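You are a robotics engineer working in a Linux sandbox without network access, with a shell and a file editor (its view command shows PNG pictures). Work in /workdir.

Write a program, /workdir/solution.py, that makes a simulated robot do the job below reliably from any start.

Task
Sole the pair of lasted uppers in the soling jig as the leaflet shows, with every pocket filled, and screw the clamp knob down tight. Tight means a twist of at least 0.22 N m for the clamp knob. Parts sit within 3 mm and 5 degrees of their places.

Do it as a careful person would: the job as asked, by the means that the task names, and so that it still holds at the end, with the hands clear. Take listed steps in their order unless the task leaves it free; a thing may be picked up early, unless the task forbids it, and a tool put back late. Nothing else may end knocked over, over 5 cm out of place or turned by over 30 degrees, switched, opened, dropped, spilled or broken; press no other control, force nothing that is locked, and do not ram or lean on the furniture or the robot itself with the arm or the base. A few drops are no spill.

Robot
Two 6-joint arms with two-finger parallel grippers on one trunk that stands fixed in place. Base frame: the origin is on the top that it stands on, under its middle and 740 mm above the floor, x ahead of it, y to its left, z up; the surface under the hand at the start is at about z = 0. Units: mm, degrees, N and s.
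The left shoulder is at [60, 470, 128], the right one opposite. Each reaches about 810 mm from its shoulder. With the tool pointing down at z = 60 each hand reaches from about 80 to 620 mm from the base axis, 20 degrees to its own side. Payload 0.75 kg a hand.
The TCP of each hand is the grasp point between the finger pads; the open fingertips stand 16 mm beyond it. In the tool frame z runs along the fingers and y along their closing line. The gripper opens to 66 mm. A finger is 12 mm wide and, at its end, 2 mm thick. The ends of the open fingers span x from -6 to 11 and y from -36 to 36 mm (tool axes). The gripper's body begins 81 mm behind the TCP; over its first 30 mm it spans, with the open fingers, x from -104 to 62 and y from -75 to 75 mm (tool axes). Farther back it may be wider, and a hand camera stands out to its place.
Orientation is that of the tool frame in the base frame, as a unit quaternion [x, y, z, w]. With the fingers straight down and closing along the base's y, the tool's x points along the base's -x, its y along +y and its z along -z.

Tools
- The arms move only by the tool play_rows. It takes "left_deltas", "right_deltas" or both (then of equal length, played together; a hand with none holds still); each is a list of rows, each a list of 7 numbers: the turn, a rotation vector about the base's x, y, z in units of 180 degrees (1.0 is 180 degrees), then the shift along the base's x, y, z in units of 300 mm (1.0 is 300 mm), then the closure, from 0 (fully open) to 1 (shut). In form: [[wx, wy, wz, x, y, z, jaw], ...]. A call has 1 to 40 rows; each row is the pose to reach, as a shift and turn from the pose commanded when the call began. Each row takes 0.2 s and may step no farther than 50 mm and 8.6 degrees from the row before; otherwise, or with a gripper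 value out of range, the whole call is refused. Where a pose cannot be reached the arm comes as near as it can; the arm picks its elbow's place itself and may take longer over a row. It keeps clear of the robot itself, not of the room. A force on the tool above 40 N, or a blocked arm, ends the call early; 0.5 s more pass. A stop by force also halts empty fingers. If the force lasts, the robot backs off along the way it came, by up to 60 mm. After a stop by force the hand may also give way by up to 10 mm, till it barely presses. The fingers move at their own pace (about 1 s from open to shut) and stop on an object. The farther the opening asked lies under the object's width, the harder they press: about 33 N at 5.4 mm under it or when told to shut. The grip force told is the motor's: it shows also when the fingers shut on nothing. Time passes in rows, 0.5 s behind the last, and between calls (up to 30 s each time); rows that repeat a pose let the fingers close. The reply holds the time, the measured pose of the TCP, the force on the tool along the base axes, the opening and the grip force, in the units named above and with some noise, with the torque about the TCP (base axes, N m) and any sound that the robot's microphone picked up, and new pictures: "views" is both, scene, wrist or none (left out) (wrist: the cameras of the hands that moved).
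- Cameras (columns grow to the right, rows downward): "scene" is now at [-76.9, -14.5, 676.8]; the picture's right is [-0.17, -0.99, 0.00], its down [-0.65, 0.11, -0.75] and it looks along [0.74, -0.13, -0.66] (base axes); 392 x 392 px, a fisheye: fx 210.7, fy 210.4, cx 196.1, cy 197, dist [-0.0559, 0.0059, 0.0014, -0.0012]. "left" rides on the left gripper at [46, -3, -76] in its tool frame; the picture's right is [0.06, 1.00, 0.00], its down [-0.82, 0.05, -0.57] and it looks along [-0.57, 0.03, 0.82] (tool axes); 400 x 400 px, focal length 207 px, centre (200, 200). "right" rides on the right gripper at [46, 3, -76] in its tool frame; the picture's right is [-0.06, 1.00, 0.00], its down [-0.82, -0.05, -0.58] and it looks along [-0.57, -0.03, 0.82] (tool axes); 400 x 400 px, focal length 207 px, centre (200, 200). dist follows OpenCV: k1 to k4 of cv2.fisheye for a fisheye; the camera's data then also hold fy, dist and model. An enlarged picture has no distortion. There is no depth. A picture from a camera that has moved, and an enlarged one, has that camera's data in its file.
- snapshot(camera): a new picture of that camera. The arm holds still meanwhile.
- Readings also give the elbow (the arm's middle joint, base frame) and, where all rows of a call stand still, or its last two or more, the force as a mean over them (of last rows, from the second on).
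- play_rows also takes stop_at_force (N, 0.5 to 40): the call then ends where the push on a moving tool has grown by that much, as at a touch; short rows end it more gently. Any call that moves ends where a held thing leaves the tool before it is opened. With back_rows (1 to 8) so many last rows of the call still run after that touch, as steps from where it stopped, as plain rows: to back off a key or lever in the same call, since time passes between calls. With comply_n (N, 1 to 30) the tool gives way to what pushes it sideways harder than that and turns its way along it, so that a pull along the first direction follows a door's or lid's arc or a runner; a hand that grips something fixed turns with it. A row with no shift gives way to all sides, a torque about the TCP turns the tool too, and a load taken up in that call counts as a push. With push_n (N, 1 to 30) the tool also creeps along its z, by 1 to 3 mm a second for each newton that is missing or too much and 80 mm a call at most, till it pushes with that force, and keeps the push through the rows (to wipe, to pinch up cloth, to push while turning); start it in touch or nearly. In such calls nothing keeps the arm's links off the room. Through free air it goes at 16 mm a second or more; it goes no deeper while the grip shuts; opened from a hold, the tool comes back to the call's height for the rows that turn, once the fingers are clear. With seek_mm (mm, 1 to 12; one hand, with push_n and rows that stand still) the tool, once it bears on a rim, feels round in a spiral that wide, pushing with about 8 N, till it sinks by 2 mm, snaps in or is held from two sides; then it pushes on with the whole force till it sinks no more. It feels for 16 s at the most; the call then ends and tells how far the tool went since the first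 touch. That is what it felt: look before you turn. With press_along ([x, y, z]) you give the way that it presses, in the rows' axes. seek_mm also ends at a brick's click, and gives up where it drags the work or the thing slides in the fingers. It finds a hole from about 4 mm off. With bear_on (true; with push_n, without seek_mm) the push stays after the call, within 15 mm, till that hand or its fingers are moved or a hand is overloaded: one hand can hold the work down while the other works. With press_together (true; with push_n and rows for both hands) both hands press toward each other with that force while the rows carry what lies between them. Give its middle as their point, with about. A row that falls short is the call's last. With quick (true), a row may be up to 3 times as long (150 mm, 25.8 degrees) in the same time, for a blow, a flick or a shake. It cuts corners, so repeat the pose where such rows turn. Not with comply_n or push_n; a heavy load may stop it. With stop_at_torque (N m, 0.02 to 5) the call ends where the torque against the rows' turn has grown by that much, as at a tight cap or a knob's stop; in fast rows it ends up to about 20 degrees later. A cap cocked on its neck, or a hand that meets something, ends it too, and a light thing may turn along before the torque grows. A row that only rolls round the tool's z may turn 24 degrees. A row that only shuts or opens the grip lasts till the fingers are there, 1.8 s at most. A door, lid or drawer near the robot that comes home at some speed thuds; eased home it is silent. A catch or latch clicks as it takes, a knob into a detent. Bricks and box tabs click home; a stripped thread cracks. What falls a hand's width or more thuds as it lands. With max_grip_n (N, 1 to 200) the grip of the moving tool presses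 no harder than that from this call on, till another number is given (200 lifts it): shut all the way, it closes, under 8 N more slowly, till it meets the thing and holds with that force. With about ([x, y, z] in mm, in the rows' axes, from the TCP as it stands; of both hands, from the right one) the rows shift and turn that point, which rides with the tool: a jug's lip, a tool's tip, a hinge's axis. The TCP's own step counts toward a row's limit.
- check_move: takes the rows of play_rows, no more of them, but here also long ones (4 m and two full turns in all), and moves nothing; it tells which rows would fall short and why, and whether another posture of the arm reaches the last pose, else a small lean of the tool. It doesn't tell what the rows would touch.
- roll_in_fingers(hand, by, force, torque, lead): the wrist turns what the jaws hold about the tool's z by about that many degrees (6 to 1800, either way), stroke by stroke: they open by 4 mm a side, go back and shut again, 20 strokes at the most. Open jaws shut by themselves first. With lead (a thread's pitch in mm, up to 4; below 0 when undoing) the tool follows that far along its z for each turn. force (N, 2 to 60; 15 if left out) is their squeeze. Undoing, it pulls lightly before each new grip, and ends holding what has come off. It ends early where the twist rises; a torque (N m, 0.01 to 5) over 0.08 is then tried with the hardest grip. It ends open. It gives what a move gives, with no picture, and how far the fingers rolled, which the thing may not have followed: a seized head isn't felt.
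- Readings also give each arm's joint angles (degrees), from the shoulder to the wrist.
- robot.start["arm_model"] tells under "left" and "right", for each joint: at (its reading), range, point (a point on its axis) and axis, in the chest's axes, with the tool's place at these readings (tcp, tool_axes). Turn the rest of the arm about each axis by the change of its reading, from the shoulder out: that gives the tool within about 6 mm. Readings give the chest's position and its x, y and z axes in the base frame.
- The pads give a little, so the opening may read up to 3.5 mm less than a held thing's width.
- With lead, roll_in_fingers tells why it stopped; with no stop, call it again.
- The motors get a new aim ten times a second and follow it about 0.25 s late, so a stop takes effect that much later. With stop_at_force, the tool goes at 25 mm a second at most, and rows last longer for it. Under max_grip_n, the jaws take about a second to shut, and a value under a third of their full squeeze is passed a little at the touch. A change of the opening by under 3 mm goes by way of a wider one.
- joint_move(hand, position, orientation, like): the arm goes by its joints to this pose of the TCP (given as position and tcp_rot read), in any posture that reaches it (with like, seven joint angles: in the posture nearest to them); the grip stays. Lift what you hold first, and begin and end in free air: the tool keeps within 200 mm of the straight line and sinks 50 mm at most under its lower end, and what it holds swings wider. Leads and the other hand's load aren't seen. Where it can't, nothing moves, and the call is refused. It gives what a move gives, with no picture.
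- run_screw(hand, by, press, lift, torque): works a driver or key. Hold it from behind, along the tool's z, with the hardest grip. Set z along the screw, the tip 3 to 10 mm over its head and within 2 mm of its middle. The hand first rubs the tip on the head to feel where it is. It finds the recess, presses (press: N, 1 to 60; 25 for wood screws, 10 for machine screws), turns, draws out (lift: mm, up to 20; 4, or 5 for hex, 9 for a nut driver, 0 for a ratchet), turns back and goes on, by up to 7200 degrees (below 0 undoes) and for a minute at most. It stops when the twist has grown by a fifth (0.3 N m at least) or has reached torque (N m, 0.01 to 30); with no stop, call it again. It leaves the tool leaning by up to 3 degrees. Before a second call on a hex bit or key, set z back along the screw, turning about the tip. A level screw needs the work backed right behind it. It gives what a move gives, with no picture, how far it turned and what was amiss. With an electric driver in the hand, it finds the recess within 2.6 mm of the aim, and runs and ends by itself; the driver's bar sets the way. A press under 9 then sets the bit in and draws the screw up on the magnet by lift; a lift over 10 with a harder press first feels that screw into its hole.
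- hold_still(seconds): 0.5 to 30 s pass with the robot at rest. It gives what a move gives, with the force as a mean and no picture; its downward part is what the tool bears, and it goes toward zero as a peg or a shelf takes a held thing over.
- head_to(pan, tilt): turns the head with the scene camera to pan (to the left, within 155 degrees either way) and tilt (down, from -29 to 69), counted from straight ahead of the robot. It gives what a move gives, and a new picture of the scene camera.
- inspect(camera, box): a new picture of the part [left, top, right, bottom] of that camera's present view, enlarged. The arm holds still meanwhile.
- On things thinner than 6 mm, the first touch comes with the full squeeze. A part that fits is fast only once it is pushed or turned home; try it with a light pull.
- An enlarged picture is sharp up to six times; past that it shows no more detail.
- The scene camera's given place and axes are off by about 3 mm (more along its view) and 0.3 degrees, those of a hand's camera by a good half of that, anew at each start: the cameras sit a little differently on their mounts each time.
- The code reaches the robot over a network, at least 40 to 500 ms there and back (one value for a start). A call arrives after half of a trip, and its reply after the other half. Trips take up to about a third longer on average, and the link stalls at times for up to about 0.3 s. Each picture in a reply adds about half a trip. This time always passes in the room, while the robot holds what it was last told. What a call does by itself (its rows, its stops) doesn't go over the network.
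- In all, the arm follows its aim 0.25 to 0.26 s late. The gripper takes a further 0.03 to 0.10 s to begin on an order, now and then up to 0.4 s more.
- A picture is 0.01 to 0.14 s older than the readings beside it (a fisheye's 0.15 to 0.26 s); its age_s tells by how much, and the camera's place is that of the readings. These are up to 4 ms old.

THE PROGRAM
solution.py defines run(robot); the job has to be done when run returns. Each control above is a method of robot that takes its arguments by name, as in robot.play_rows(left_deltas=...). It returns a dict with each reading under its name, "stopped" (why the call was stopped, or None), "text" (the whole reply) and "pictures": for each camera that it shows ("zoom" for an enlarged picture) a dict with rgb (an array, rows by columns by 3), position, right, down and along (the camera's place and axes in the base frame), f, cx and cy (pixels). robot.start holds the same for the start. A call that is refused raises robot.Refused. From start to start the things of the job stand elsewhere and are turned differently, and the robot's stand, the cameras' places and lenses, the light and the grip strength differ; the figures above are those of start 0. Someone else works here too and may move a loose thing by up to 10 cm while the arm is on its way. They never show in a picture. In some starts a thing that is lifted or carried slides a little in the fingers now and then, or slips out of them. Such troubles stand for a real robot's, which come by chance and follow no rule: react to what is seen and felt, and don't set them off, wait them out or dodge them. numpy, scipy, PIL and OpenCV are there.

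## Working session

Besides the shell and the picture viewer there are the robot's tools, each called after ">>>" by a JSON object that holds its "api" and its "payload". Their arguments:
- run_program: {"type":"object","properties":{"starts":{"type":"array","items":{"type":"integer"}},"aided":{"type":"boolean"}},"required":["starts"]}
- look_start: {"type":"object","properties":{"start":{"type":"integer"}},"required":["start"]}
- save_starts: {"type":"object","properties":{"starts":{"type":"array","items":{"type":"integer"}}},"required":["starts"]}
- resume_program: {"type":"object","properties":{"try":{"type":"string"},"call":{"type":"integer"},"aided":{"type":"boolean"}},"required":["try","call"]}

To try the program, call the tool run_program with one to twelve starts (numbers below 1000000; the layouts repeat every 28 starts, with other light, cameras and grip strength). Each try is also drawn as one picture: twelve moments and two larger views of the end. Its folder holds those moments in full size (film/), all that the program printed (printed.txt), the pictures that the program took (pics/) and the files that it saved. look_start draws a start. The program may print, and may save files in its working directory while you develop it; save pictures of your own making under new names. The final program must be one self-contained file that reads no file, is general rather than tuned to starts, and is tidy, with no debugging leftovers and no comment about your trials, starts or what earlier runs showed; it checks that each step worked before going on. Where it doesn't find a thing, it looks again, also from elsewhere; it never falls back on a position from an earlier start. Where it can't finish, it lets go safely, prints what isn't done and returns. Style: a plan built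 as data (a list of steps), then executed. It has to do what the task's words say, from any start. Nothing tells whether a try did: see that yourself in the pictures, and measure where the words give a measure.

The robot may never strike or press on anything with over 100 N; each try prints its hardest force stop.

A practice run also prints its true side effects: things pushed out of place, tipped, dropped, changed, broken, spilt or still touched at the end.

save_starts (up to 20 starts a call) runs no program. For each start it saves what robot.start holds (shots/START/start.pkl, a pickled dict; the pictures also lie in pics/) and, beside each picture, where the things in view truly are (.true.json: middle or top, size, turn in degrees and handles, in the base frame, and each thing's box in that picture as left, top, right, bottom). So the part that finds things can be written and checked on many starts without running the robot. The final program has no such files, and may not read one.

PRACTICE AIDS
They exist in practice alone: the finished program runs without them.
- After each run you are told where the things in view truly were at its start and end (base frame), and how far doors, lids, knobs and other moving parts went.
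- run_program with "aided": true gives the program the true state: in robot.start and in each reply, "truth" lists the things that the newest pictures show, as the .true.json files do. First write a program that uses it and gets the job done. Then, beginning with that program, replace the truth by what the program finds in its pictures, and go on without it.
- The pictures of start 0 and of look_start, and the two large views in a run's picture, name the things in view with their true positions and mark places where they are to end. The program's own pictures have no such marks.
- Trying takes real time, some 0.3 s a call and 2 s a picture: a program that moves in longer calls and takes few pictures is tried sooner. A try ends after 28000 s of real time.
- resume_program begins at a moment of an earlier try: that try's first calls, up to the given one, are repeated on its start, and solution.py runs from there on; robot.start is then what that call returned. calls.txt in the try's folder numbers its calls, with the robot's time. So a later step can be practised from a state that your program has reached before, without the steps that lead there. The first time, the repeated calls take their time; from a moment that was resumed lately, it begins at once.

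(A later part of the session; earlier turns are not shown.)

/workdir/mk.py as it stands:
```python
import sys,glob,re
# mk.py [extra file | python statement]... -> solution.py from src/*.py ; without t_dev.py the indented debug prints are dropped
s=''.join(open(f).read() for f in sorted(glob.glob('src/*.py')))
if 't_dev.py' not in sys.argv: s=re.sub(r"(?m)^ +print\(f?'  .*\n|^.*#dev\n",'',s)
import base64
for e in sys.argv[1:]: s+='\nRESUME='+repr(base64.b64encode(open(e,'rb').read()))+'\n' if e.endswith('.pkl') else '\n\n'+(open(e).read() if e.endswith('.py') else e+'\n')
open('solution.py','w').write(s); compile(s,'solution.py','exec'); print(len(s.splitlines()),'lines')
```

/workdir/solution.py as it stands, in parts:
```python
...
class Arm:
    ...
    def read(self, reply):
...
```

>>> {"api": "run_program", "payload": {"starts": [103,2,4,5,6,7], "aided": true}}

```text
start 103: the program crashed; ended at 200 s after 79 calls; force stops 0; side effects: none; picture: runs/056_start103/film.png
truly, at the start (base frame, mm): left outsole middle [451.0, 165.0, 5.0], turned -7.0 degrees; left midsole middle [617.0, 295.0, 11.0], turned 20.0 degrees; lasted left upper middle [442.0, 443.0, 41.0], turned 98.0 degrees; cushion pad middle [303.0, 169.0, 5.0], turned -71.0 degrees; cushion pad middle [172.0, 68.0, 5.0], turned 0.0 degrees; heel light middle [236.0, -1.0, 5.0], turned 30.0 degrees; arch shank middle [340.0, 467.0, 5.0], turned -133.0 degrees; press cap middle [93.0, 179.0, 9.0], turned 110.0 degrees; right outsole middle [436.0, -215.0, 5.0], turned 0.0 degrees; right midsole middle [660.0, -447.0, 11.0], turned 74.0 degrees; lasted right upper middle [447.0, -321.0, 41.0], turned 8.0 degrees; cushion pad middle [435.0, -154.0, 5.0], turned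 133.0 degrees; cushion pad middle [207.0, -259.0, 5.0], turned 52.0 degrees; arch shank middle [367.0, -157.0, 5.0], turned -17.0 degrees; press cap middle [258.0, -322.0, 9.0], turned -101.0 degrees; press bar middle [508.0, -523.0, 6.0], turned -131.0 degrees
truly, at the end (base frame, mm): left outsole middle [451.0, 165.0, 5.0], turned -7.0 degrees; left midsole middle [617.0, 295.0, 11.0], turned 20.0 degrees; lasted left upper middle [442.0, 443.0, 41.0], turned 98.0 degrees; cushion pad middle [303.0, 169.0, 5.0], turned -71.0 degrees; heel light middle [255.0, 215.0, 5.0], turned 45.0 degrees; arch shank middle [340.0, 467.0, 5.0], turned -133.0 degrees; press cap middle [93.0, 179.0, 9.0], turned 110.0 degrees; right outsole middle [436.0, -215.0, 5.0], turned 0.0 degrees; right midsole middle [660.0, -447.0, 11.0], turned 74.0 degrees; lasted right upper middle [447.0, -321.0, 41.0], turned 8.0 degrees; cushion pad middle [207.0, -259.0, 5.0], turned 52.0 degrees; cushion pad middle [478.0, -426.0, 5.0], turned -54.0 degrees; heel light middle [239.0, -529.0, 5.0], turned 60.0 degrees; press cap middle [258.0, -322.0, 9.0], turned -101.0 degrees; press bar middle [508.0, -523.0, 6.0], turned -131.0 degrees; clamp knob middle [231.0, 156.0, 9.0], turned -29.0 degrees
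stood heel light -1 [245. 210.   9.] 107.9
trouble the heel light had fallen on its edge 172.4
survey quiet 1 180.8
FINAL [251. 217.   0.] [([255.0, 215.0, 5.0], 0)]
END calls 79 t 199.3 real 219
Traceback (most recent call last):
  File "solution.py", line 2210, in run
    raise RuntimeError('staged test only, not the whole job')
RuntimeError: staged test only, not the whole job

start 2: the program crashed; ended at 196 s after 111 calls; force stops 0; side effects: none; picture: runs/056_start2/film.png
truly, at the start (base frame, mm): left outsole middle [357.0, 174.0, 5.0], turned -10.0 degrees; left midsole middle [524.0, 284.0, 11.0], turned -8.0 degrees; lasted left upper middle [535.0, 419.0, 41.0], turned 123.0 degrees; cushion pad middle [183.0, 222.0, 5.0], turned -51.0 degrees; cushion pad middle [391.0, 409.0, 5.0], turned 59.0 degrees; heel light middle [196.0, 339.0, 5.0], turned -18.0 degrees; arch shank middle [316.0, 310.0, 5.0], turned 154.0 degrees; press cap middle [133.0, 100.0, 9.0], turned 84.0 degrees; right outsole middle [437.0, -202.0, 5.0], turned 7.0 degrees; right midsole middle [620.0, -347.0, 11.0], turned -136.0 degrees; lasted right upper middle [448.0, -307.0, 41.0], turned -173.0 degrees; cushion pad middle [280.0, 24.0, 5.0], turned 161.0 degrees; cushion pad middle [246.0, -314.0, 5.0], turned -111.0 degrees; arch shank middle [311.0, -249.0, 5.0], turned -56.0 degrees; press cap middle [213.0, 115.0, 9.0], turned 135.0 degrees; press bar middle [436.0, -510.0, 6.0], turned -11.0 degrees
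truly, at the end (base frame, mm): left outsole middle [357.0, 174.0, 5.0], turned -10.0 degrees; left midsole middle [524.0, 284.0, 11.0], turned -8.0 degrees; lasted left upper middle [535.0, 419.0, 41.0], turned 123.0 degrees; cushion pad middle [340.0, 476.0, 5.0], turned -36.0 degrees; cushion pad middle [391.0, 409.0, 5.0], turned 59.0 degrees; heel light middle [282.0, 245.0, 5.0], turned 45.0 degrees; arch shank middle [316.0, 310.0, 5.0], turned 154.0 degrees; press cap middle [133.0, 100.0, 9.0], turned 84.0 degrees; right outsole middle [437.0, -202.0, 5.0], turned 7.0 degrees; right midsole middle [620.0, -347.0, 11.0], turned -136.0 degrees; lasted right upper middle [448.0, -307.0, 41.0], turned -173.0 degrees; cushion pad middle [178.0, -422.0, 5.0], turned -54.0 degrees; cushion pad middle [246.0, -314.0, 5.0], turned -111.0 degrees; arch shank middle [311.0, -249.0, 5.0], turned -56.0 degrees; press cap middle [213.0, 115.0, 9.0], turned 135.0 degrees; press bar middle [436.0, -510.0, 6.0], turned -11.0 degrees
stood heel light 1 [275. 120.   9.] 110.9
trouble the heel light had fallen on its edge 171.8
survey quiet 1 178.1
FINAL [281. 247.   0.] [([282.0, 245.0, 5.0], 0)]
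END calls 111 t 196.1 real 214
Traceback (most recent call last):
  File "solution.py", line 2210, in run
    raise RuntimeError('staged test only, not the whole job')
RuntimeError: staged test only, not the whole job

start 4: the program crashed; ended at 100 s after 48 calls; force stops 0; side effects: none; picture: runs/056_start4/film.png
truly, at the start (base frame, mm): left outsole middle [305.0, 215.0, 5.0], turned 3.0 degrees; left midsole middle [518.0, 320.0, 11.0], turned 7.0 degrees; lasted left upper middle [441.0, 485.0, 41.0], turned 55.0 degrees; cushion pad middle [271.0, 333.0, 5.0], turned 1.0 degrees; cushion pad middle [206.0, 151.0, 5.0], turned 17.0 degrees; heel light middle [206.0, 419.0, 5.0], turned -94.0 degrees; arch shank middle [260.0, 398.0, 5.0], turned 26.0 degrees; press cap middle [192.0, -54.0, 9.0], turned 90.0 degrees; right outsole middle [345.0, -178.0, 5.0], turned 0.0 degrees; right midsole middle [361.0, -289.0, 11.0], turned 5.0 degrees; lasted right upper middle [315.0, -445.0, 41.0], turned -66.0 degrees; cushion pad middle [194.0, 1.0, 5.0], turned -75.0 degrees; cushion pad middle [348.0, -115.0, 5.0], turned 154.0 degrees; press cap middle [215.0, -140.0, 9.0], turned -149.0 degrees; press bar middle [609.0, -279.0, 6.0], turned 89.0 degrees; clamp knob middle [130.0, 339.0, 9.0], turned -82.0 degrees
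truly, at the end (base frame, mm): left outsole middle [305.0, 215.0, 5.0], turned 3.0 degrees; left midsole middle [518.0, 320.0, 11.0], turned 7.0 degrees; lasted left upper middle [441.0, 485.0, 41.0], turned 55.0 degrees; cushion pad middle [271.0, 333.0, 5.0], turned 1.0 degrees; cushion pad middle [206.0, 151.0, 5.0], turned 17.0 degrees; heel light middle [206.0, 419.0, 5.0], turned -94.0 degrees; arch shank middle [260.0, 398.0, 5.0], turned 26.0 degrees; press cap middle [192.0, -54.0, 9.0], turned 90.0 degrees; right outsole middle [345.0, -178.0, 5.0], turned 0.0 degrees; right midsole middle [361.0, -289.0, 11.0], turned 5.0 degrees; lasted right upper middle [315.0, -445.0, 41.0], turned -66.0 degrees; cushion pad middle [348.0, -115.0, 5.0], turned 154.0 degrees; arch shank middle [549.0, -294.0, 5.0], turned 36.0 degrees; press cap middle [215.0, -140.0, 9.0], turned -149.0 degrees; press bar middle [609.0, -279.0, 6.0], turned 89.0 degrees; clamp knob middle [130.0, 339.0, 9.0], turned -82.0 degrees
 scene.ground(part))
    ~~~~~~~^^^^^^^^^^^^^^^^^^^^^^^^^^^^^^^^^^^^^^^^^^^^^^^^^^^^^^^^^^^^^^^^^^^^^^^^^^^^^^^^^^^^^^^^^^^^^^^
  File "solution.py", line 2007, in tip
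    raise Trouble(f'no grip serves to tip the {part.kind.name} over')
<run_path>.Trouble: no grip serves to tip the heel light over

END calls 48 t 89.0 real 103
Traceback (most recent call last):
  File "solution.py", line 2210, in run
    raise RuntimeError('staged test only, not the whole job')
RuntimeError: staged test only, not the whole job

start 5: the program crashed; ended at 204 s after 82 calls; force stops 0; side effects: none; picture: runs/056_start5/film.png
truly, at the start (base frame, mm): left outsole middle [432.0, 189.0, 5.0], turned 2.0 degrees; left midsole middle [448.0, 334.0, 11.0], turned -3.0 degrees; lasted left upper middle [502.0, 467.0, 41.0], turned 148.0 degrees; cushion pad middle [273.0, -79.0, 5.0], turned 105.0 degrees; cushion pad middle [296.0, 247.0, 5.0], turned 27.0 degrees; cushion pad middle [321.0, 157.0, 5.0], turned -59.0 degrees; heel light middle [266.0, 137.0, 5.0], turned 117.0 degrees; arch shank middle [352.0, 399.0, 5.0], turned 174.0 degrees; press cap middle [267.0, 345.0, 9.0], turned 155.0 degrees; right outsole middle [412.0, -210.0, 5.0], turned -178.0 degrees; right midsole middle [574.0, -318.0, 11.0], turned 17.0 degrees; lasted right upper middle [423.0, -505.0, 41.0], turned -45.0 degrees; cushion pad middle [251.0, -137.0, 5.0], turned 81.0 degrees; cushion pad middle [224.0, -242.0, 5.0], turned -35.0 degrees; heel light middle [179.0, -344.0, 5.0], turned 28.0 degrees; press cap middle [155.0, -60.0, 9.0], turned -33.0 degrees
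truly, at the end (base frame, mm): left outsole middle [432.0, 189.0, 5.0], turned 2.0 degrees; left midsole middle [448.0, 334.0, 11.0], turned -3.0 degrees; lasted left upper middle [502.0, 467.0, 41.0], turned 148.0 degrees; cushion pad middle [296.0, 247.0, 5.0], turned 27.0 degrees; cushion pad middle [321.0, 157.0, 5.0], turned -59.0 degrees; heel light middle [251.0, 188.0, 5.0], turned 45.0 degrees; arch shank middle [352.0, 399.0, 5.0], turned 174.0 degrees; press cap middle [267.0, 345.0, 9.0], turned 155.0 degrees; right outsole middle [412.0, -210.0, 5.0], turned -178.0 degrees; right midsole middle [574.0, -318.0, 11.0], turned 17.0 degrees; lasted right upper middle [423.0, -505.0, 41.0], turned -45.0 degrees; cushion pad middle [224.0, -242.0, 5.0], turned -35.0 degrees; heel light middle [179.0, -344.0, 5.0], turned 28.0 degrees; press cap middle [155.0, -60.0, 9.0], turned -33.0 degrees; press bar middle [584.0, -464.0, 6.0], turned 122.0 degrees; clamp knob middle [94.0, -280.0, 9.0], turned -130.0 degrees
stood heel light -1 [215.  90.   9.] 113.8
trouble the heel light had fallen on its edge 180.4
survey quiet 1 186.9
FINAL [249. 186.   0.] [([251.0, 188.0, 5.0], 0)]
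END calls 82 t 204.1 real 210
Traceback (most recent call last):
  File "solution.py", line 2210, in run
    raise RuntimeError('staged test only, not the whole job')
RuntimeError: staged test only, not the whole job

start 6: the program crashed; ended at 205 s after 77 calls; force stops 0; side effects: none; picture: runs/056_start6/film.png
truly, at the start (base frame, mm): left outsole middle [442.0, 165.0, 5.0], turned 6.0 degrees; left midsole middle [569.0, 321.0, 11.0], turned -75.0 degrees; lasted left upper middle [279.0, 453.0, 41.0], turned 140.0 degrees; cushion pad middle [477.0, 242.0, 5.0], turned 165.0 degrees; cushion pad middle [250.0, -2.0, 5.0], turned -168.0 degrees; cushion pad middle [405.0, 242.0, 5.0], turned 37.0 degrees; heel light middle [364.0, 275.0, 5.0], turned -159.0 degrees; arch shank middle [423.0, 484.0, 5.0], turned -24.0 degrees; press cap middle [231.0, 272.0, 9.0], turned 103.0 degrees; right outsole middle [431.0, -220.0, 5.0], turned -6.0 degrees; right midsole middle [444.0, -309.0, 11.0], turned -1.0 degrees; lasted right upper middle [482.0, -509.0, 41.0], turned 35.0 degrees; cushion pad middle [348.0, -400.0, 5.0], turned 130.0 degrees; heel light middle [230.0, -456.0, 5.0], turned -170.0 degrees; arch shank middle [169.0, -336.0, 5.0], turned -163.0 degrees; press cap middle [296.0, -303.0, 9.0], turned -65.0 degrees
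truly, at the end (base frame, mm): left outsole middle [442.0, 165.0, 5.0], turned 6.0 degrees; left midsole middle [569.0, 321.0, 11.0], turned -75.0 degrees; lasted left upper middle [279.0, 453.0, 41.0], turned 140.0 degrees; cushion pad middle [477.0, 242.0, 5.0], turned 165.0 degrees; cushion pad middle [250.0, -2.0, 5.0], turned -168.0 degrees; cushion pad middle [405.0, 242.0, 5.0], turned 37.0 degrees; heel light middle [184.0, 176.0, 5.0], turned 44.0 degrees; arch shank middle [423.0, 484.0, 5.0], turned -24.0 degrees; press cap middle [231.0, 272.0, 9.0], turned 103.0 degrees; right outsole middle [431.0, -220.0, 5.0], turned -6.0 degrees; right midsole middle [444.0, -309.0, 11.0], turned -1.0 degrees; lasted right upper middle [482.0, -509.0, 41.0], turned 35.0 degrees; cushion pad middle [495.0, -400.0, 5.0], turned -46.0 degrees; cushion pad middle [348.0, -400.0, 5.0], turned 130.0 degrees; heel light middle [230.0, -456.0, 5.0], turned -170.0 degrees; arch shank middle [169.0, -336.0, 5.0], turned -163.0 degrees
stood heel light -1 [215.  90.   9.] 112.5
trouble the heel light had fallen on its edge 177.8
survey quiet 1 186.4
FINAL [182. 174.   0.] [([184.0, 176.0, 5.0], 0)]
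END calls 77 t 204.9 real 224
Traceback (most recent call last):
  File "solution.py", line 2210, in run
    raise RuntimeError('staged test only, not the whole job')
RuntimeError: staged test only, not the whole job

start 7: the program crashed; ended at 74 s after 30 calls; force stops 0; side effects: none; picture: runs/056_start7/film.png
truly, at the start (base frame, mm): left outsole middle [328.0, 239.0, 5.0], turned 172.0 degrees; left midsole middle [397.0, 326.0, 11.0], turned 0.0 degrees; lasted left upper middle [497.0, 429.0, 41.0], turned 18.0 degrees; cushion pad middle [210.0, 105.0, 5.0], turned 90.0 degrees; cushion pad middle [285.0, 346.0, 5.0], turned 100.0 degrees; cushion pad middle [203.0, -27.0, 5.0], turned -102.0 degrees; heel light middle [335.0, 522.0, 5.0], turned 79.0 degrees; arch shank middle [131.0, 188.0, 5.0], turned -92.0 degrees; press cap middle [148.0, 302.0, 9.0], turned -154.0 degrees; right outsole middle [367.0, -194.0, 5.0], turned -2.0 degrees; right midsole middle [390.0, -280.0, 11.0], turned -2.0 degrees; lasted right upper middle [204.0, -416.0, 41.0], turned 159.0 degrees; cushion pad middle [258.0, -258.0, 5.0], turned 48.0 degrees; cushion pad middle [325.0, -120.0, 5.0], turned -119.0 degrees; heel light middle [365.0, -385.0, 5.0], turned -163.0 degrees; press cap middle [221.0, -172.0, 9.0], turned -164.0 degrees
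truly, at the end (base frame, mm): left outsole middle [328.0, 239.0, 5.0], turned 172.0 degrees; left midsole middle [397.0, 326.0, 11.0], turned 0.0 degrees; lasted left upper middle [497.0, 429.0, 41.0], turned 18.0 degrees; cushion pad middle [210.0, 105.0, 5.0], turned 90.0 degrees; cushion pad middle [285.0, 346.0, 5.0], turned 100.0 degrees; cushion pad middle [203.0, -27.0, 5.0], turned -102.0 degrees; heel light middle [335.0, 522.0, 5.0], turned 79.0 degrees; arch shank middle [131.0, 188.0, 5.0], turned -92.0 degrees; press cap middle [148.0, 302.0, 9.0], turned -154.0 degrees; right outsole middle [367.0, -194.0, 5.0], turned -2.0 degrees; right midsole middle [390.0, -280.0, 11.0], turned -2.0 degrees; lasted right upper middle [204.0, -416.0, 41.0], turned 159.0 degrees; cushion pad middle [258.0, -258.0, 5.0], turned 48.0 degrees; cushion pad middle [325.0, -120.0, 5.0], turned -119.0 degrees; heel light middle [365.0, -385.0, 5.0], turned -163.0 degrees; press cap middle [221.0, -172.0, 9.0], turned -164.0 degrees
 scene.ground(part))
    ~~~~~~~^^^^^^^^^^^^^^^^^^^^^^^^^^^^^^^^^^^^^^^^^^^^^^^^^^^^^^^^^^^^^^^^^^^^^^^^^^^^^^^^^^^^^^^^^^^^^^^
  File "solution.py", line 2007, in tip
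    raise Trouble(f'no grip serves to tip the {part.kind.name} over')
<run_path>.Trouble: no grip serves to tip the heel light over

END calls 30 t 73.8 real 82
Traceback (most recent call last):
  File "solution.py", line 2210, in run
    raise RuntimeError('staged test only, not the whole job')
RuntimeError: staged test only, not the whole job
```

```bash
cd /workdir && python mk.py && grep -n "print(" solution.py && python -c "exec(open('solution.py').read())" && wc -l solution.py && grep -n -i "truth\|open(\|pickle\|savez\|imwrite" solution.py | head; cp solution.py solution_057.txt; diff solution_054.txt solution.py | head -220
```

```text
2053 lines
2042:                print(f'{step.name}: {trouble}')
2050:            print('Not done:', ', '.join(step.name for step in PLAN[number:-1]))
2053 solution.py
926a927,928
> ON_EDGE = {kind: block_kind(kind.name, rectangle(kind.height, kind.length), width, 0.6, rgb, kind.colour, HALF_TURN, 5)
>            for kind, width, rgb in ((SHANK, 13.85, BLUE), (LIGHT, 17.7, GREEN))}  # how these may come to stand if they fall
1093a1096
>     COARSEST = 2.8  # mm to a pixel; beyond that, parts cannot be told from other patches of colour
1195a1199,1208
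>     def on_edge(self, kind, ground, views, camera_of):
>         """The poses at which parts of this kind fit the pictures better standing on their edges than lying flat."""
>         cameras = [camera_of(view, self.belief) for view in views]
>         places = Overhead(views, cameras, self.screens()).places(kind, 4)
>         rivals, standing = ([self.sighting(form, place, ground, views, cameras, camera_of) for place in places]
>                             for form in (kind, ON_EDGE[kind]))
>         rivals += [(1.0, part.pose(), None) for part in self.parts if part.done and part.kind is kind]
>         return [T for score, T, _ in sorted(standing, key=lambda sighting: -sighting[0])
>                 if score > 0.7 and all(score > rival for rival, other, _ in rivals if norm((T - other)[:2, 3]) < 20)]
> 
1201a1215,1216
>         if norm(eye - [x, y, 0]) > self.COARSEST * view.f:
>             return 0.0, flat(x, y, 0, yaw), view
1541c1556
<     def survey(self):
---
>     def survey(self, wanted):
1548c1563,1567
<         scene.find_parts(scene.tiles(), scene.head_camera, ['head'])
---
>         views = scene.tiles()
>         standing = scene.on_edge(wanted, scene.ground(), views, scene.head_camera) if wanted in ON_EDGE else []
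>         scene.find_parts(views, scene.head_camera, ['head'])
>         if standing:
>             self.lay_flat(wanted, standing[0])
1942a1962,2010
>     def facing(self, kind, T, ground):
>         """Look from both sides at a part on edge at T: its pose with x out of its face, or None if it lies flat after all."""
>         looks, votes = [(arm, tool) for arm in self.arms for tool in self.vantages(arm, T[:3, 3], 210)], []
>         looks.sort(key=lambda look: (inv(T) @ look[1] @ look[0].mount())[0, 3])
>         for arm, tool in looks[:1] + looks[-1:]:
>             self.travel(arm, tool, FULL_GAP)
>             view = arm.view()
>             standing = self.scene.on_edge(kind, ground, [view], lambda view, values: arm.camera(values))
>             for seen in [seen for seen in standing if norm((seen - T)[:2, 3]) < 25][:1]:
>                 slant = unit((inv(seen) @ arm.camera())[:3, 3])[0]
>                 seen = seen @ turn('z', 180 * (slant < 0))
>                 side = inv(arm.camera()) @ seen @ shift(kind.height / 2, 0, ON_EDGE[kind].height / 2) @ turn('y', 90)
>                 middle, corners = (np.median(view.colours(view.pixels(carry(side, at_height(outline, 0))))[:, 0]) + 5
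>                                    for outline in (circle(2), rectangle(10, 18)))
>                 plain = middle < 1.3 * corners  # a light's face has a pale lens in the middle
>                 votes.append((abs(slant), seen @ turn('z', 180 * plain)))
>         return max(votes, key=lambda vote: vote[0])[1] if votes else None
> 
>     def tip(self, part, tipped, ground):
>         """Take a part by its ends, and set it down on a free spot, tipped so."""
>         holds = [(arm, grasp) for arm, grasp in product(self.arms, grasps(part.kind))
>                  if grasp.width > part.kind.length - 1 and abs(grasp.tool[2, 1]) < 0.01]
>         spots, options = {arm: free_spots(ground, part.kind, (220, 0.3 * arm.shoulder[1])) for arm in self.arms}, []
>         for choice in permitted(stations(holds, ground, part.kind, part.pose())):
>             points, grip = hand_points(choice.grasp.width + 9), inv(part.pose()) @ choice.tool
>             for spot, angle in product(spots[choice.arm], HALF_TURN):
>                 T = spot @ turn('z', angle) @ tipped
>                 lean = tilt_of(T @ grip @ DOWN)
>                 options.append((choice.cost + station_cost(choice.arm, ground, points, T @ grip, 30) + (lean / 15) ** 2, choice, T))
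>         cost, choice, T = min(options, key=lambda option: option[0], default=(np.inf, None, None))
>         if cost == np.inf:
>             raise Trouble(f'no grip serves to tip the {part.kind.name} over')
>         self.pick(part, choice)
>         self.lay_down(part, T @ turn('z', choice.turn))
> 
>     def lay_flat(self, kind, T):
>         """If a part does stand on its edge at T, tip it over so that it lies face up."""
>         part = min(self.scene.loose(kind), key=lambda part: norm((part.pose() - T)[:2, 3]) if part.known else 30)
>         ground = self.scene.ground(part)
>         T = self.facing(kind, T, ground)
>         if T is not None:
>             part.put(T, lying(3, 3))
>             part.kind = ON_EDGE[kind]
>             try:
>                 self.tip(part, shift(z=kind.height / 2) @ turn('y', -68), ground)
>             finally:
>                 part.kind, part.unsure = kind, True
>             raise Trouble(f'the {kind.name} had fallen on its edge')
> 
1970c2038
<                     self.survey()
---
>                     self.survey(step.kind)
```

>>> {"api": "run_program", "payload": {"starts": [76,77,78,79,80,81]}}

```text
start 76: the program ran to its end; ended at 1330 s after 564 calls; force stops 0; side effects: none; picture: runs/057_start76/film.png
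truly, at the start (base frame, mm): left outsole middle [386.0, 129.0, 5.0], turned 12.0 degrees; left midsole middle [399.0, 275.0, 11.0], turned 20.0 degrees; lasted left upper middle [221.0, 375.0, 41.0], turned -74.0 degrees; cushion pad middle [313.0, 394.0, 5.0], turned 119.0 degrees; arch shank middle [256.0, 119.0, 5.0], turned 87.0 degrees; press cap middle [205.0, 181.0, 9.0], turned -17.0 degrees; right outsole middle [379.0, -275.0, 5.0], turned -6.0 degrees; right midsole middle [397.0, -366.0, 11.0], turned 0.0 degrees; lasted right upper middle [476.0, -526.0, 41.0], turned -155.0 degrees; press cap middle [142.0, -195.0, 9.0], turned -57.0 degrees; press bar middle [573.0, -410.0, 6.0], turned -176.0 degrees; clamp knob middle [142.0, -281.0, 9.0], turned -63.0 degrees; soling leaflet middle [589.0, -84.0, 133.0], turned -91.0 degrees
truly, at the end (base frame, mm): left midsole middle [363.0, -9.0, 27.0], turned 0.0 degrees; lasted left upper middle [363.0, -9.0, 73.0], turned 0.0 degrees; cushion pad middle [403.0, 0.0, 27.0], turned -150.0 degrees; cushion pad middle [309.0, -8.0, 27.0], turned -62.0 degrees; arch shank middle [367.0, -8.0, 27.0], turned 180.0 degrees; press cap middle [320.0, -8.0, 116.0], turned 180.0 degrees; right outsole middle [363.0, -130.0, 16.0], turned 0.0 degrees; right midsole middle [363.0, -130.0, 27.0], turned 0.0 degrees; lasted right upper middle [363.0, -129.0, 73.0], turned -1.0 degrees; press cap middle [321.0, -130.0, 115.0], turned 180.0 degrees; press bar middle [319.0, -70.0, 131.0], turned -90.0 degrees; clamp knob middle [319.0, -70.0, 146.0], turned 77.0 degrees
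right outsole: the right outsole is not where it should be

start 77: the program ran to its end; ended at 1373 s after 527 calls; force stops 0; side effects: none; picture: runs/057_start77/film.png
truly, at the start (base frame, mm): left outsole middle [436.0, 165.0, 5.0], turned -5.0 degrees; left midsole middle [588.0, 327.0, 11.0], turned 106.0 degrees; lasted left upper middle [307.0, 461.0, 41.0], turned -104.0 degrees; cushion pad middle [354.0, 231.0, 5.0], turned 152.0 degrees; cushion pad middle [236.0, 290.0, 5.0], turned -132.0 degrees; cushion pad middle [330.0, 338.0, 5.0], turned 119.0 degrees; heel light middle [259.0, -45.0, 5.0], turned -121.0 degrees; arch shank middle [283.0, 252.0, 5.0], turned -113.0 degrees; press cap middle [157.0, 71.0, 9.0], turned -153.0 degrees; right outsole middle [420.0, -220.0, 5.0], turned -7.0 degrees; right midsole middle [445.0, -312.0, 11.0], turned 5.0 degrees; lasted right upper middle [443.0, -460.0, 41.0], turned -80.0 degrees; cushion pad middle [234.0, -183.0, 5.0], turned 166.0 degrees; heel light middle [203.0, -127.0, 5.0], turned -34.0 degrees; arch shank middle [572.0, -300.0, 5.0], turned -31.0 degrees; press cap middle [200.0, -293.0, 9.0], turned 152.0 degrees
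truly, at the end (base frame, mm): left outsole middle [412.0, 41.0, 17.0], turned 0.0 degrees; left midsole middle [411.0, 40.0, 27.0], turned 0.0 degrees; lasted left upper middle [411.0, 40.0, 73.0], turned -1.0 degrees; cushion pad middle [452.0, 27.0, 27.0], turned -147.0 degrees; cushion pad middle [451.0, 49.0, 27.0], turned 6.0 degrees; cushion pad middle [357.0, 42.0, 27.0], turned -114.0 degrees; arch shank middle [416.0, 42.0, 27.0], turned 0.0 degrees; press cap middle [367.0, 42.0, 116.0], turned 0.0 degrees; right outsole middle [412.0, -80.0, 16.0], turned 0.0 degrees; right midsole middle [413.0, -80.0, 27.0], turned 0.0 degrees; lasted right upper middle [412.0, -79.0, 73.0], turned 0.0 degrees; press bar middle [369.0, -20.0, 131.0], turned -90.0 degrees; clamp knob middle [369.0, -20.0, 146.0], turned -87.0 degrees

start 78: the program ran to its end; ended at 1339 s after 576 calls; force stops 0; side effects: none; picture: runs/057_start78/film.png
truly, at the start (base frame, mm): left outsole middle [437.0, 174.0, 5.0], turned 0.0 degrees; left midsole middle [564.0, 325.0, 11.0], turned 174.0 degrees; lasted left upper middle [554.0, 410.0, 41.0], turned 175.0 degrees; cushion pad middle [292.0, -197.0, 5.0], turned 33.0 degrees; cushion pad middle [461.0, 116.0, 5.0], turned -3.0 degrees; cushion pad middle [254.0, 77.0, 5.0], turned 176.0 degrees; heel light middle [297.0, 185.0, 5.0], turned -132.0 degrees; arch shank middle [248.0, 179.0, 5.0], turned 22.0 degrees; press cap middle [345.0, 456.0, 9.0], turned 89.0 degrees; right outsole middle [227.0, -304.0, 5.0], turned -138.0 degrees; right midsole middle [408.0, -306.0, 11.0], turned 151.0 degrees; lasted right upper middle [484.0, -421.0, 41.0], turned -5.0 degrees; cushion pad middle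 [366.0, -175.0, 5.0], turned -168.0 degrees; heel light middle [644.0, -308.0, 5.0], turned 173.0 degrees; arch shank middle [341.0, -421.0, 5.0], turned 56.0 degrees; press cap middle [170.0, 12.0, 9.0], turned -2.0 degrees
truly, at the end (base frame, mm): left outsole middle [412.0, 41.0, 16.0], turned 0.0 degrees; left midsole middle [412.0, 40.0, 27.0], turned 0.0 degrees; lasted left upper middle [412.0, 40.0, 73.0], turned 1.0 degrees; heel light middle [384.0, 41.0, 26.0], turned -180.0 degrees; press cap middle [368.0, 41.0, 115.0], turned -180.0 degrees; right outsole middle [412.0, -80.0, 16.0], turned 0.0 degrees; right midsole middle [412.0, -80.0, 27.0], turned 0.0 degrees; lasted right upper middle [411.0, -79.0, 73.0], turned 0.0 degrees; press cap middle [368.0, -80.0, 116.0], turned 1.0 degrees; press bar middle [368.0, -20.0, 131.0], turned 90.0 degrees; clamp knob middle [369.0, -20.0, 146.0], turned 133.0 degrees
left midsole: the left midsole is not where it should be
left arch shank: the arch shank is not where it should be

start 79: the program ran to its end; ended at 1707 s after 620 calls; force stops 0; side effects: none; picture: runs/057_start79/film.png
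truly, at the start (base frame, mm): left outsole middle [421.0, 168.0, 5.0], turned -172.0 degrees; left midsole middle [427.0, 270.0, 11.0], turned 10.0 degrees; lasted left upper middle [492.0, 438.0, 41.0], turned 74.0 degrees; cushion pad middle [291.0, -55.0, 5.0], turned -52.0 degrees; heel light middle [115.0, 109.0, 5.0], turned 10.0 degrees; arch shank middle [297.0, 411.0, 5.0], turned 45.0 degrees; press cap middle [239.0, 129.0, 9.0], turned -4.0 degrees; right outsole middle [410.0, -215.0, 5.0], turned 168.0 degrees; right midsole middle [515.0, -349.0, 11.0], turned -32.0 degrees; lasted right upper middle [399.0, -515.0, 41.0], turned -7.0 degrees; cushion pad middle [324.0, -393.0, 5.0], turned 173.0 degrees; cushion pad middle [296.0, -353.0, 5.0], turned 74.0 degrees; heel light middle [245.0, -251.0, 5.0], turned -80.0 degrees; arch shank middle [141.0, -365.0, 5.0], turned -122.0 degrees; press cap middle [95.0, 31.0, 9.0], turned -111.0 degrees; press bar middle [654.0, -441.0, 6.0], turned 90.0 degrees
truly, at the end (base frame, mm): left midsole middle [412.0, 40.0, 27.0], turned 0.0 degrees; lasted left upper middle [411.0, 40.0, 73.0], turned 0.0 degrees; press cap middle [367.0, 41.0, 115.0], turned -180.0 degrees; right outsole middle [413.0, -81.0, 16.0], turned 0.0 degrees; right midsole middle [413.0, -80.0, 27.0], turned 0.0 degrees; lasted right upper middle [412.0, -80.0, 73.0], turned 0.0 degrees; press cap middle [368.0, -82.0, 116.0], turned 0.0 degrees; press bar middle [368.0, -20.0, 130.0], turned 90.0 degrees; clamp knob middle [369.0, -20.0, 145.0], turned -76.0 degrees
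left arch shank: the arch shank has swung in the fingers
tightening: the pose is out of reach

start 80: the program ran to its end; ended at 1309 s after 584 calls; force stops 0; side effects: none; picture: runs/057_start80/film.png
truly, at the start (base frame, mm): left outsole middle [430.0, 177.0, 5.0], turned -1.0 degrees; left midsole middle [432.0, 310.0, 11.0], turned 124.0 degrees; lasted left upper middle [267.0, 469.0, 41.0], turned -36.0 degrees; cushion pad middle [267.0, 217.0, 5.0], turned -132.0 degrees; cushion pad middle [177.0, 240.0, 5.0], turned -95.0 degrees; arch shank middle [511.0, 452.0, 5.0], turned 25.0 degrees; press cap middle [149.0, -212.0, 9.0], turned 107.0 degrees; right outsole middle [380.0, -210.0, 5.0], turned -11.0 degrees; right midsole middle [452.0, -350.0, 11.0], turned 6.0 degrees; lasted right upper middle [498.0, -475.0, 41.0], turned 35.0 degrees; cushion pad middle [243.0, 50.0, 5.0], turned -163.0 degrees; cushion pad middle [283.0, -387.0, 5.0], turned -56.0 degrees; heel light middle [229.0, -88.0, 5.0], turned -128.0 degrees; arch shank middle [314.0, -479.0, 5.0], turned 79.0 degrees; press cap middle [259.0, 130.0, 9.0], turned -60.0 degrees; press bar middle [637.0, -333.0, 6.0], turned -92.0 degrees
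truly, at the end (base frame, mm): left outsole middle [413.0, 41.0, 17.0], turned 0.0 degrees; left midsole middle [413.0, 41.0, 27.0], turned 0.0 degrees; lasted left upper middle [413.0, 40.0, 73.0], turned 0.0 degrees; press cap middle [370.0, -80.0, 115.0], turned 0.0 degrees; right outsole middle [413.0, -80.0, 16.0], turned 0.0 degrees; right midsole middle [413.0, -80.0, 27.0], turned 0.0 degrees; lasted right upper middle [413.0, -79.0, 73.0], turned 0.0 degrees; press cap middle [370.0, 41.0, 116.0], turned 179.0 degrees; press bar middle [369.0, -20.0, 131.0], turned -90.0 degrees; clamp knob middle [368.0, -20.0, 146.0], turned -12.0 degrees
left upper: the lasted left upper is not down in its place

start 81: the program ran to its end; ended at 1418 s after 628 calls; force stops 0; side effects: none; picture: runs/057_start81/film.png
truly, at the start (base frame, mm): left outsole middle [318.0, 233.0, 5.0], turned -12.0 degrees; left midsole middle [437.0, 446.0, 11.0], turned -173.0 degrees; lasted left upper middle [327.0, 358.0, 41.0], turned -1.0 degrees; cushion pad middle [435.0, 219.0, 5.0], turned 158.0 degrees; cushion pad middle [204.0, 196.0, 5.0], turned 26.0 degrees; heel light middle [201.0, 332.0, 5.0], turned 15.0 degrees; press cap middle [94.0, 179.0, 9.0], turned -10.0 degrees; right outsole middle [342.0, -170.0, 5.0], turned -2.0 degrees; right midsole middle [423.0, -259.0, 11.0], turned -2.0 degrees; lasted right upper middle [580.0, -347.0, 41.0], turned -6.0 degrees; cushion pad middle [198.0, 14.0, 5.0], turned -169.0 degrees; cushion pad middle [244.0, -254.0, 5.0], turned -113.0 degrees; heel light middle [295.0, -228.0, 5.0], turned 84.0 degrees; press cap middle [216.0, -100.0, 9.0], turned 13.0 degrees; press bar middle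 [284.0, -420.0, 6.0], turned -58.0 degrees; clamp knob middle [51.0, -84.0, 9.0], turned 39.0 degrees
truly, at the end (base frame, mm): left outsole middle [363.0, 90.0, 16.0], turned 0.0 degrees; left midsole middle [363.0, 90.0, 27.0], turned 0.0 degrees; lasted left upper middle [363.0, 90.0, 73.0], turned 0.0 degrees; press cap middle [320.0, 90.0, 116.0], turned 1.0 degrees; right midsole middle [364.0, -31.0, 27.0], turned 0.0 degrees; lasted right upper middle [363.0, -31.0, 73.0], turned 0.0 degrees; press cap middle [320.0, -32.0, 115.0], turned 1.0 degrees; press bar middle [319.0, 30.0, 131.0], turned -90.0 degrees; clamp knob middle [318.0, 30.0, 146.0], turned -99.0 degrees; left cavity frame middle [388.0, -789.0, 14.0], turned -90.0 degrees
left inner pad: the cushion pad is not where it should be
```

```bash
cd /workdir && cmp solution.py solution_057.txt && for s in 76 77 78 79 80 81; do echo == $s; cat runs/057_start$s/printed.txt; tail -n 14 runs/057_start$s/calls.txt | cut -c1-200; done; sed -n '/def tighten/,/^    def [a-z_]*(self/p' solution.py | head -70; tail -n 45 solution.py
```

```text
== 76
right outsole: the right outsole is not where it should be
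551 1297.0 s play_rows
552 1298.0 s play_rows
553 1299.1 s play_rows
554 1300.2 s play_rows
555 1301.3 s play_rows
556 1302.3 s play_rows
557 1304.0 s play_rows
558 1304.9 s joint_move
559 1309.8 s play_rows
560 1311.1 s play_rows
561 1311.3 s snapshot
562 1314.8 s snapshot
563 1323.2 s play_rows
564 1330.2 s play_rows
== 77
514 1338.5 s play_rows
515 1339.7 s play_rows
516 1340.9 s play_rows
517 1342.1 s play_rows
518 1343.3 s play_rows
519 1344.5 s play_rows
520 1346.1 s play_rows
521 1347.9 s play_rows
522 1349.0 s joint_move
523 1353.8 s play_rows
524 1354.1 s snapshot
525 1357.7 s snapshot
526 1366.0 s play_rows
527 1373.1 s play_rows
== 78
left midsole: the left midsole is not where it should be
left arch shank: the arch shank is not where it should be
563 1307.3 s play_rows
564 1308.3 s play_rows
565 1309.4 s play_rows
566 1310.5 s play_rows
567 1311.5 s play_rows
568 1312.5 s play_rows
569 1313.5 s play_rows
570 1315.1 s play_rows
571 1315.9 s joint_move
572 1320.8 s play_rows
573 1321.0 s snapshot
574 1324.1 s snapshot
575 1331.6 s play_rows
576 1338.5 s play_rows
== 79
left arch shank: the arch shank has swung in the fingers
tightening: the pose is out of reach
607 1668.7 s play_rows
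608 1670.0 s play_rows
609 1671.5 s play_rows
610 1672.8 s play_rows
611 1674.4 s play_rows
612 1675.8 s play_rows
613 1677.2 s play_rows
614 1679.2 s play_rows
615 1680.5 s joint_move
616 1685.9 s play_rows
617 1686.4 s snapshot
618 1690.2 s snapshot
619 1699.4 s play_rows
620 1706.8 s play_rows
== 80
left upper: the lasted left upper is not down in its place
571 1278.7 s play_rows
572 1279.7 s play_rows
573 1280.7 s play_rows
574 1281.7 s play_rows
575 1282.8 s play_rows
576 1283.9 s play_rows
577 1285.0 s play_rows
578 1286.6 s play_rows
579 1287.4 s joint_move
580 1292.2 s play_rows
581 1292.3 s snapshot
582 1293.3 s snapshot
583 1302.0 s play_rows
584 1309.0 s play_rows
== 81
left inner pad: the cushion pad is not where it should be
615 1385.2 s play_rows
616 1386.2 s play_rows
617 1387.2 s play_rows
618 1388.3 s play_rows
619 1389.4 s play_rows
620 1390.4 s play_rows
621 1392.0 s play_rows
622 1392.9 s joint_move
623 1397.9 s play_rows
624 1399.2 s play_rows
625 1399.3 s snapshot
626 1403.7 s snapshot
627 1412.2 s play_rows
628 1417.9 s play_rows
    def tighten(self, step):
        knob = self.placed[step.base]
        arm, tool = self.wrench(knob)
        self.travel(arm, shift(z=22) @ knob.pose() @ tool, knob.width + 12)
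        for _ in range(18):
            knob.loosen([0, 0, 0.25, 0, 0, 0])
            self.observe(arm, [knob], least=0.3)
            askew = self.bar_askew(arm)
            if abs(askew) > 3.5:
                self.turn_bar(-askew)
                raise Trouble('the bar had turned')
            if self.stroke(arm, knob, tool):
                return
            arm.follow(between(arm, arm.joints, arm.solve(shift(z=9) @ knob.pose() @ tool)), learn=False)
            self.belief.loosen(arm.groups[1], lying(1, 0))  # a stroke may shift the joints within their play
        raise Trouble('the knob does not get tight')

    def check_clamp(self, step):
            raise Trouble(f'the {kind.name} had fallen on its edge')

    def empty_hand(self, arm):
        """Get a hand empty and up in free air, from whatever state."""
        part = self.held(arm)
        if part and arm.gap < part.width - 5:
            part.known, part = False, None
        if not part and arm.closure == 1:
            arm.set_gap(arm.gap + 8)
        if arm.pose()[2, 3] < 200 or not arm.synced:
            self.rise(arm, 45)
        if part:
            ground, points = self.scene.ground(part), hand_points(part.width + 9)
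            spots = [spot @ turn('z', t) for spot in free_spots(ground, part.kind, (220, 0.5 * arm.shoulder[1])) for t in part.kind.turns]
            self.lay_down(part, min(spots, key=lambda spot: station_cost(arm, ground, points, spot @ inv(part.local()), 30)))

    def clear_hands(self, step=None):
        for arm in self.arms:
            self.empty_hand(arm)
        for arm in self.arms:
            self.park(arm)

    def carry_out(self, step):
        """Do a step; after a mishap, take stock and begin it again."""
        for mishaps in range(8):
            self.mishaps = mishaps
            try:
                if mishaps and self.scene.leaflet.known:
                    self.clear_hands()
                    self.survey(step.kind)
                getattr(self, step.action)(step)
                return True
            except (Trouble, ValueError, self.robot.Refused) as trouble:
                print(f'{step.name}: {trouble}')
        return False


def run(robot):
    job = Job(robot)
    for number, step in enumerate(PLAN):
        if not job.carry_out(step):
            print('Not done:', ', '.join(step.name for step in PLAN[number:-1]))
            if job.scene.leaflet.known:
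                job.carry_out(PLAN[-1])
            return
```

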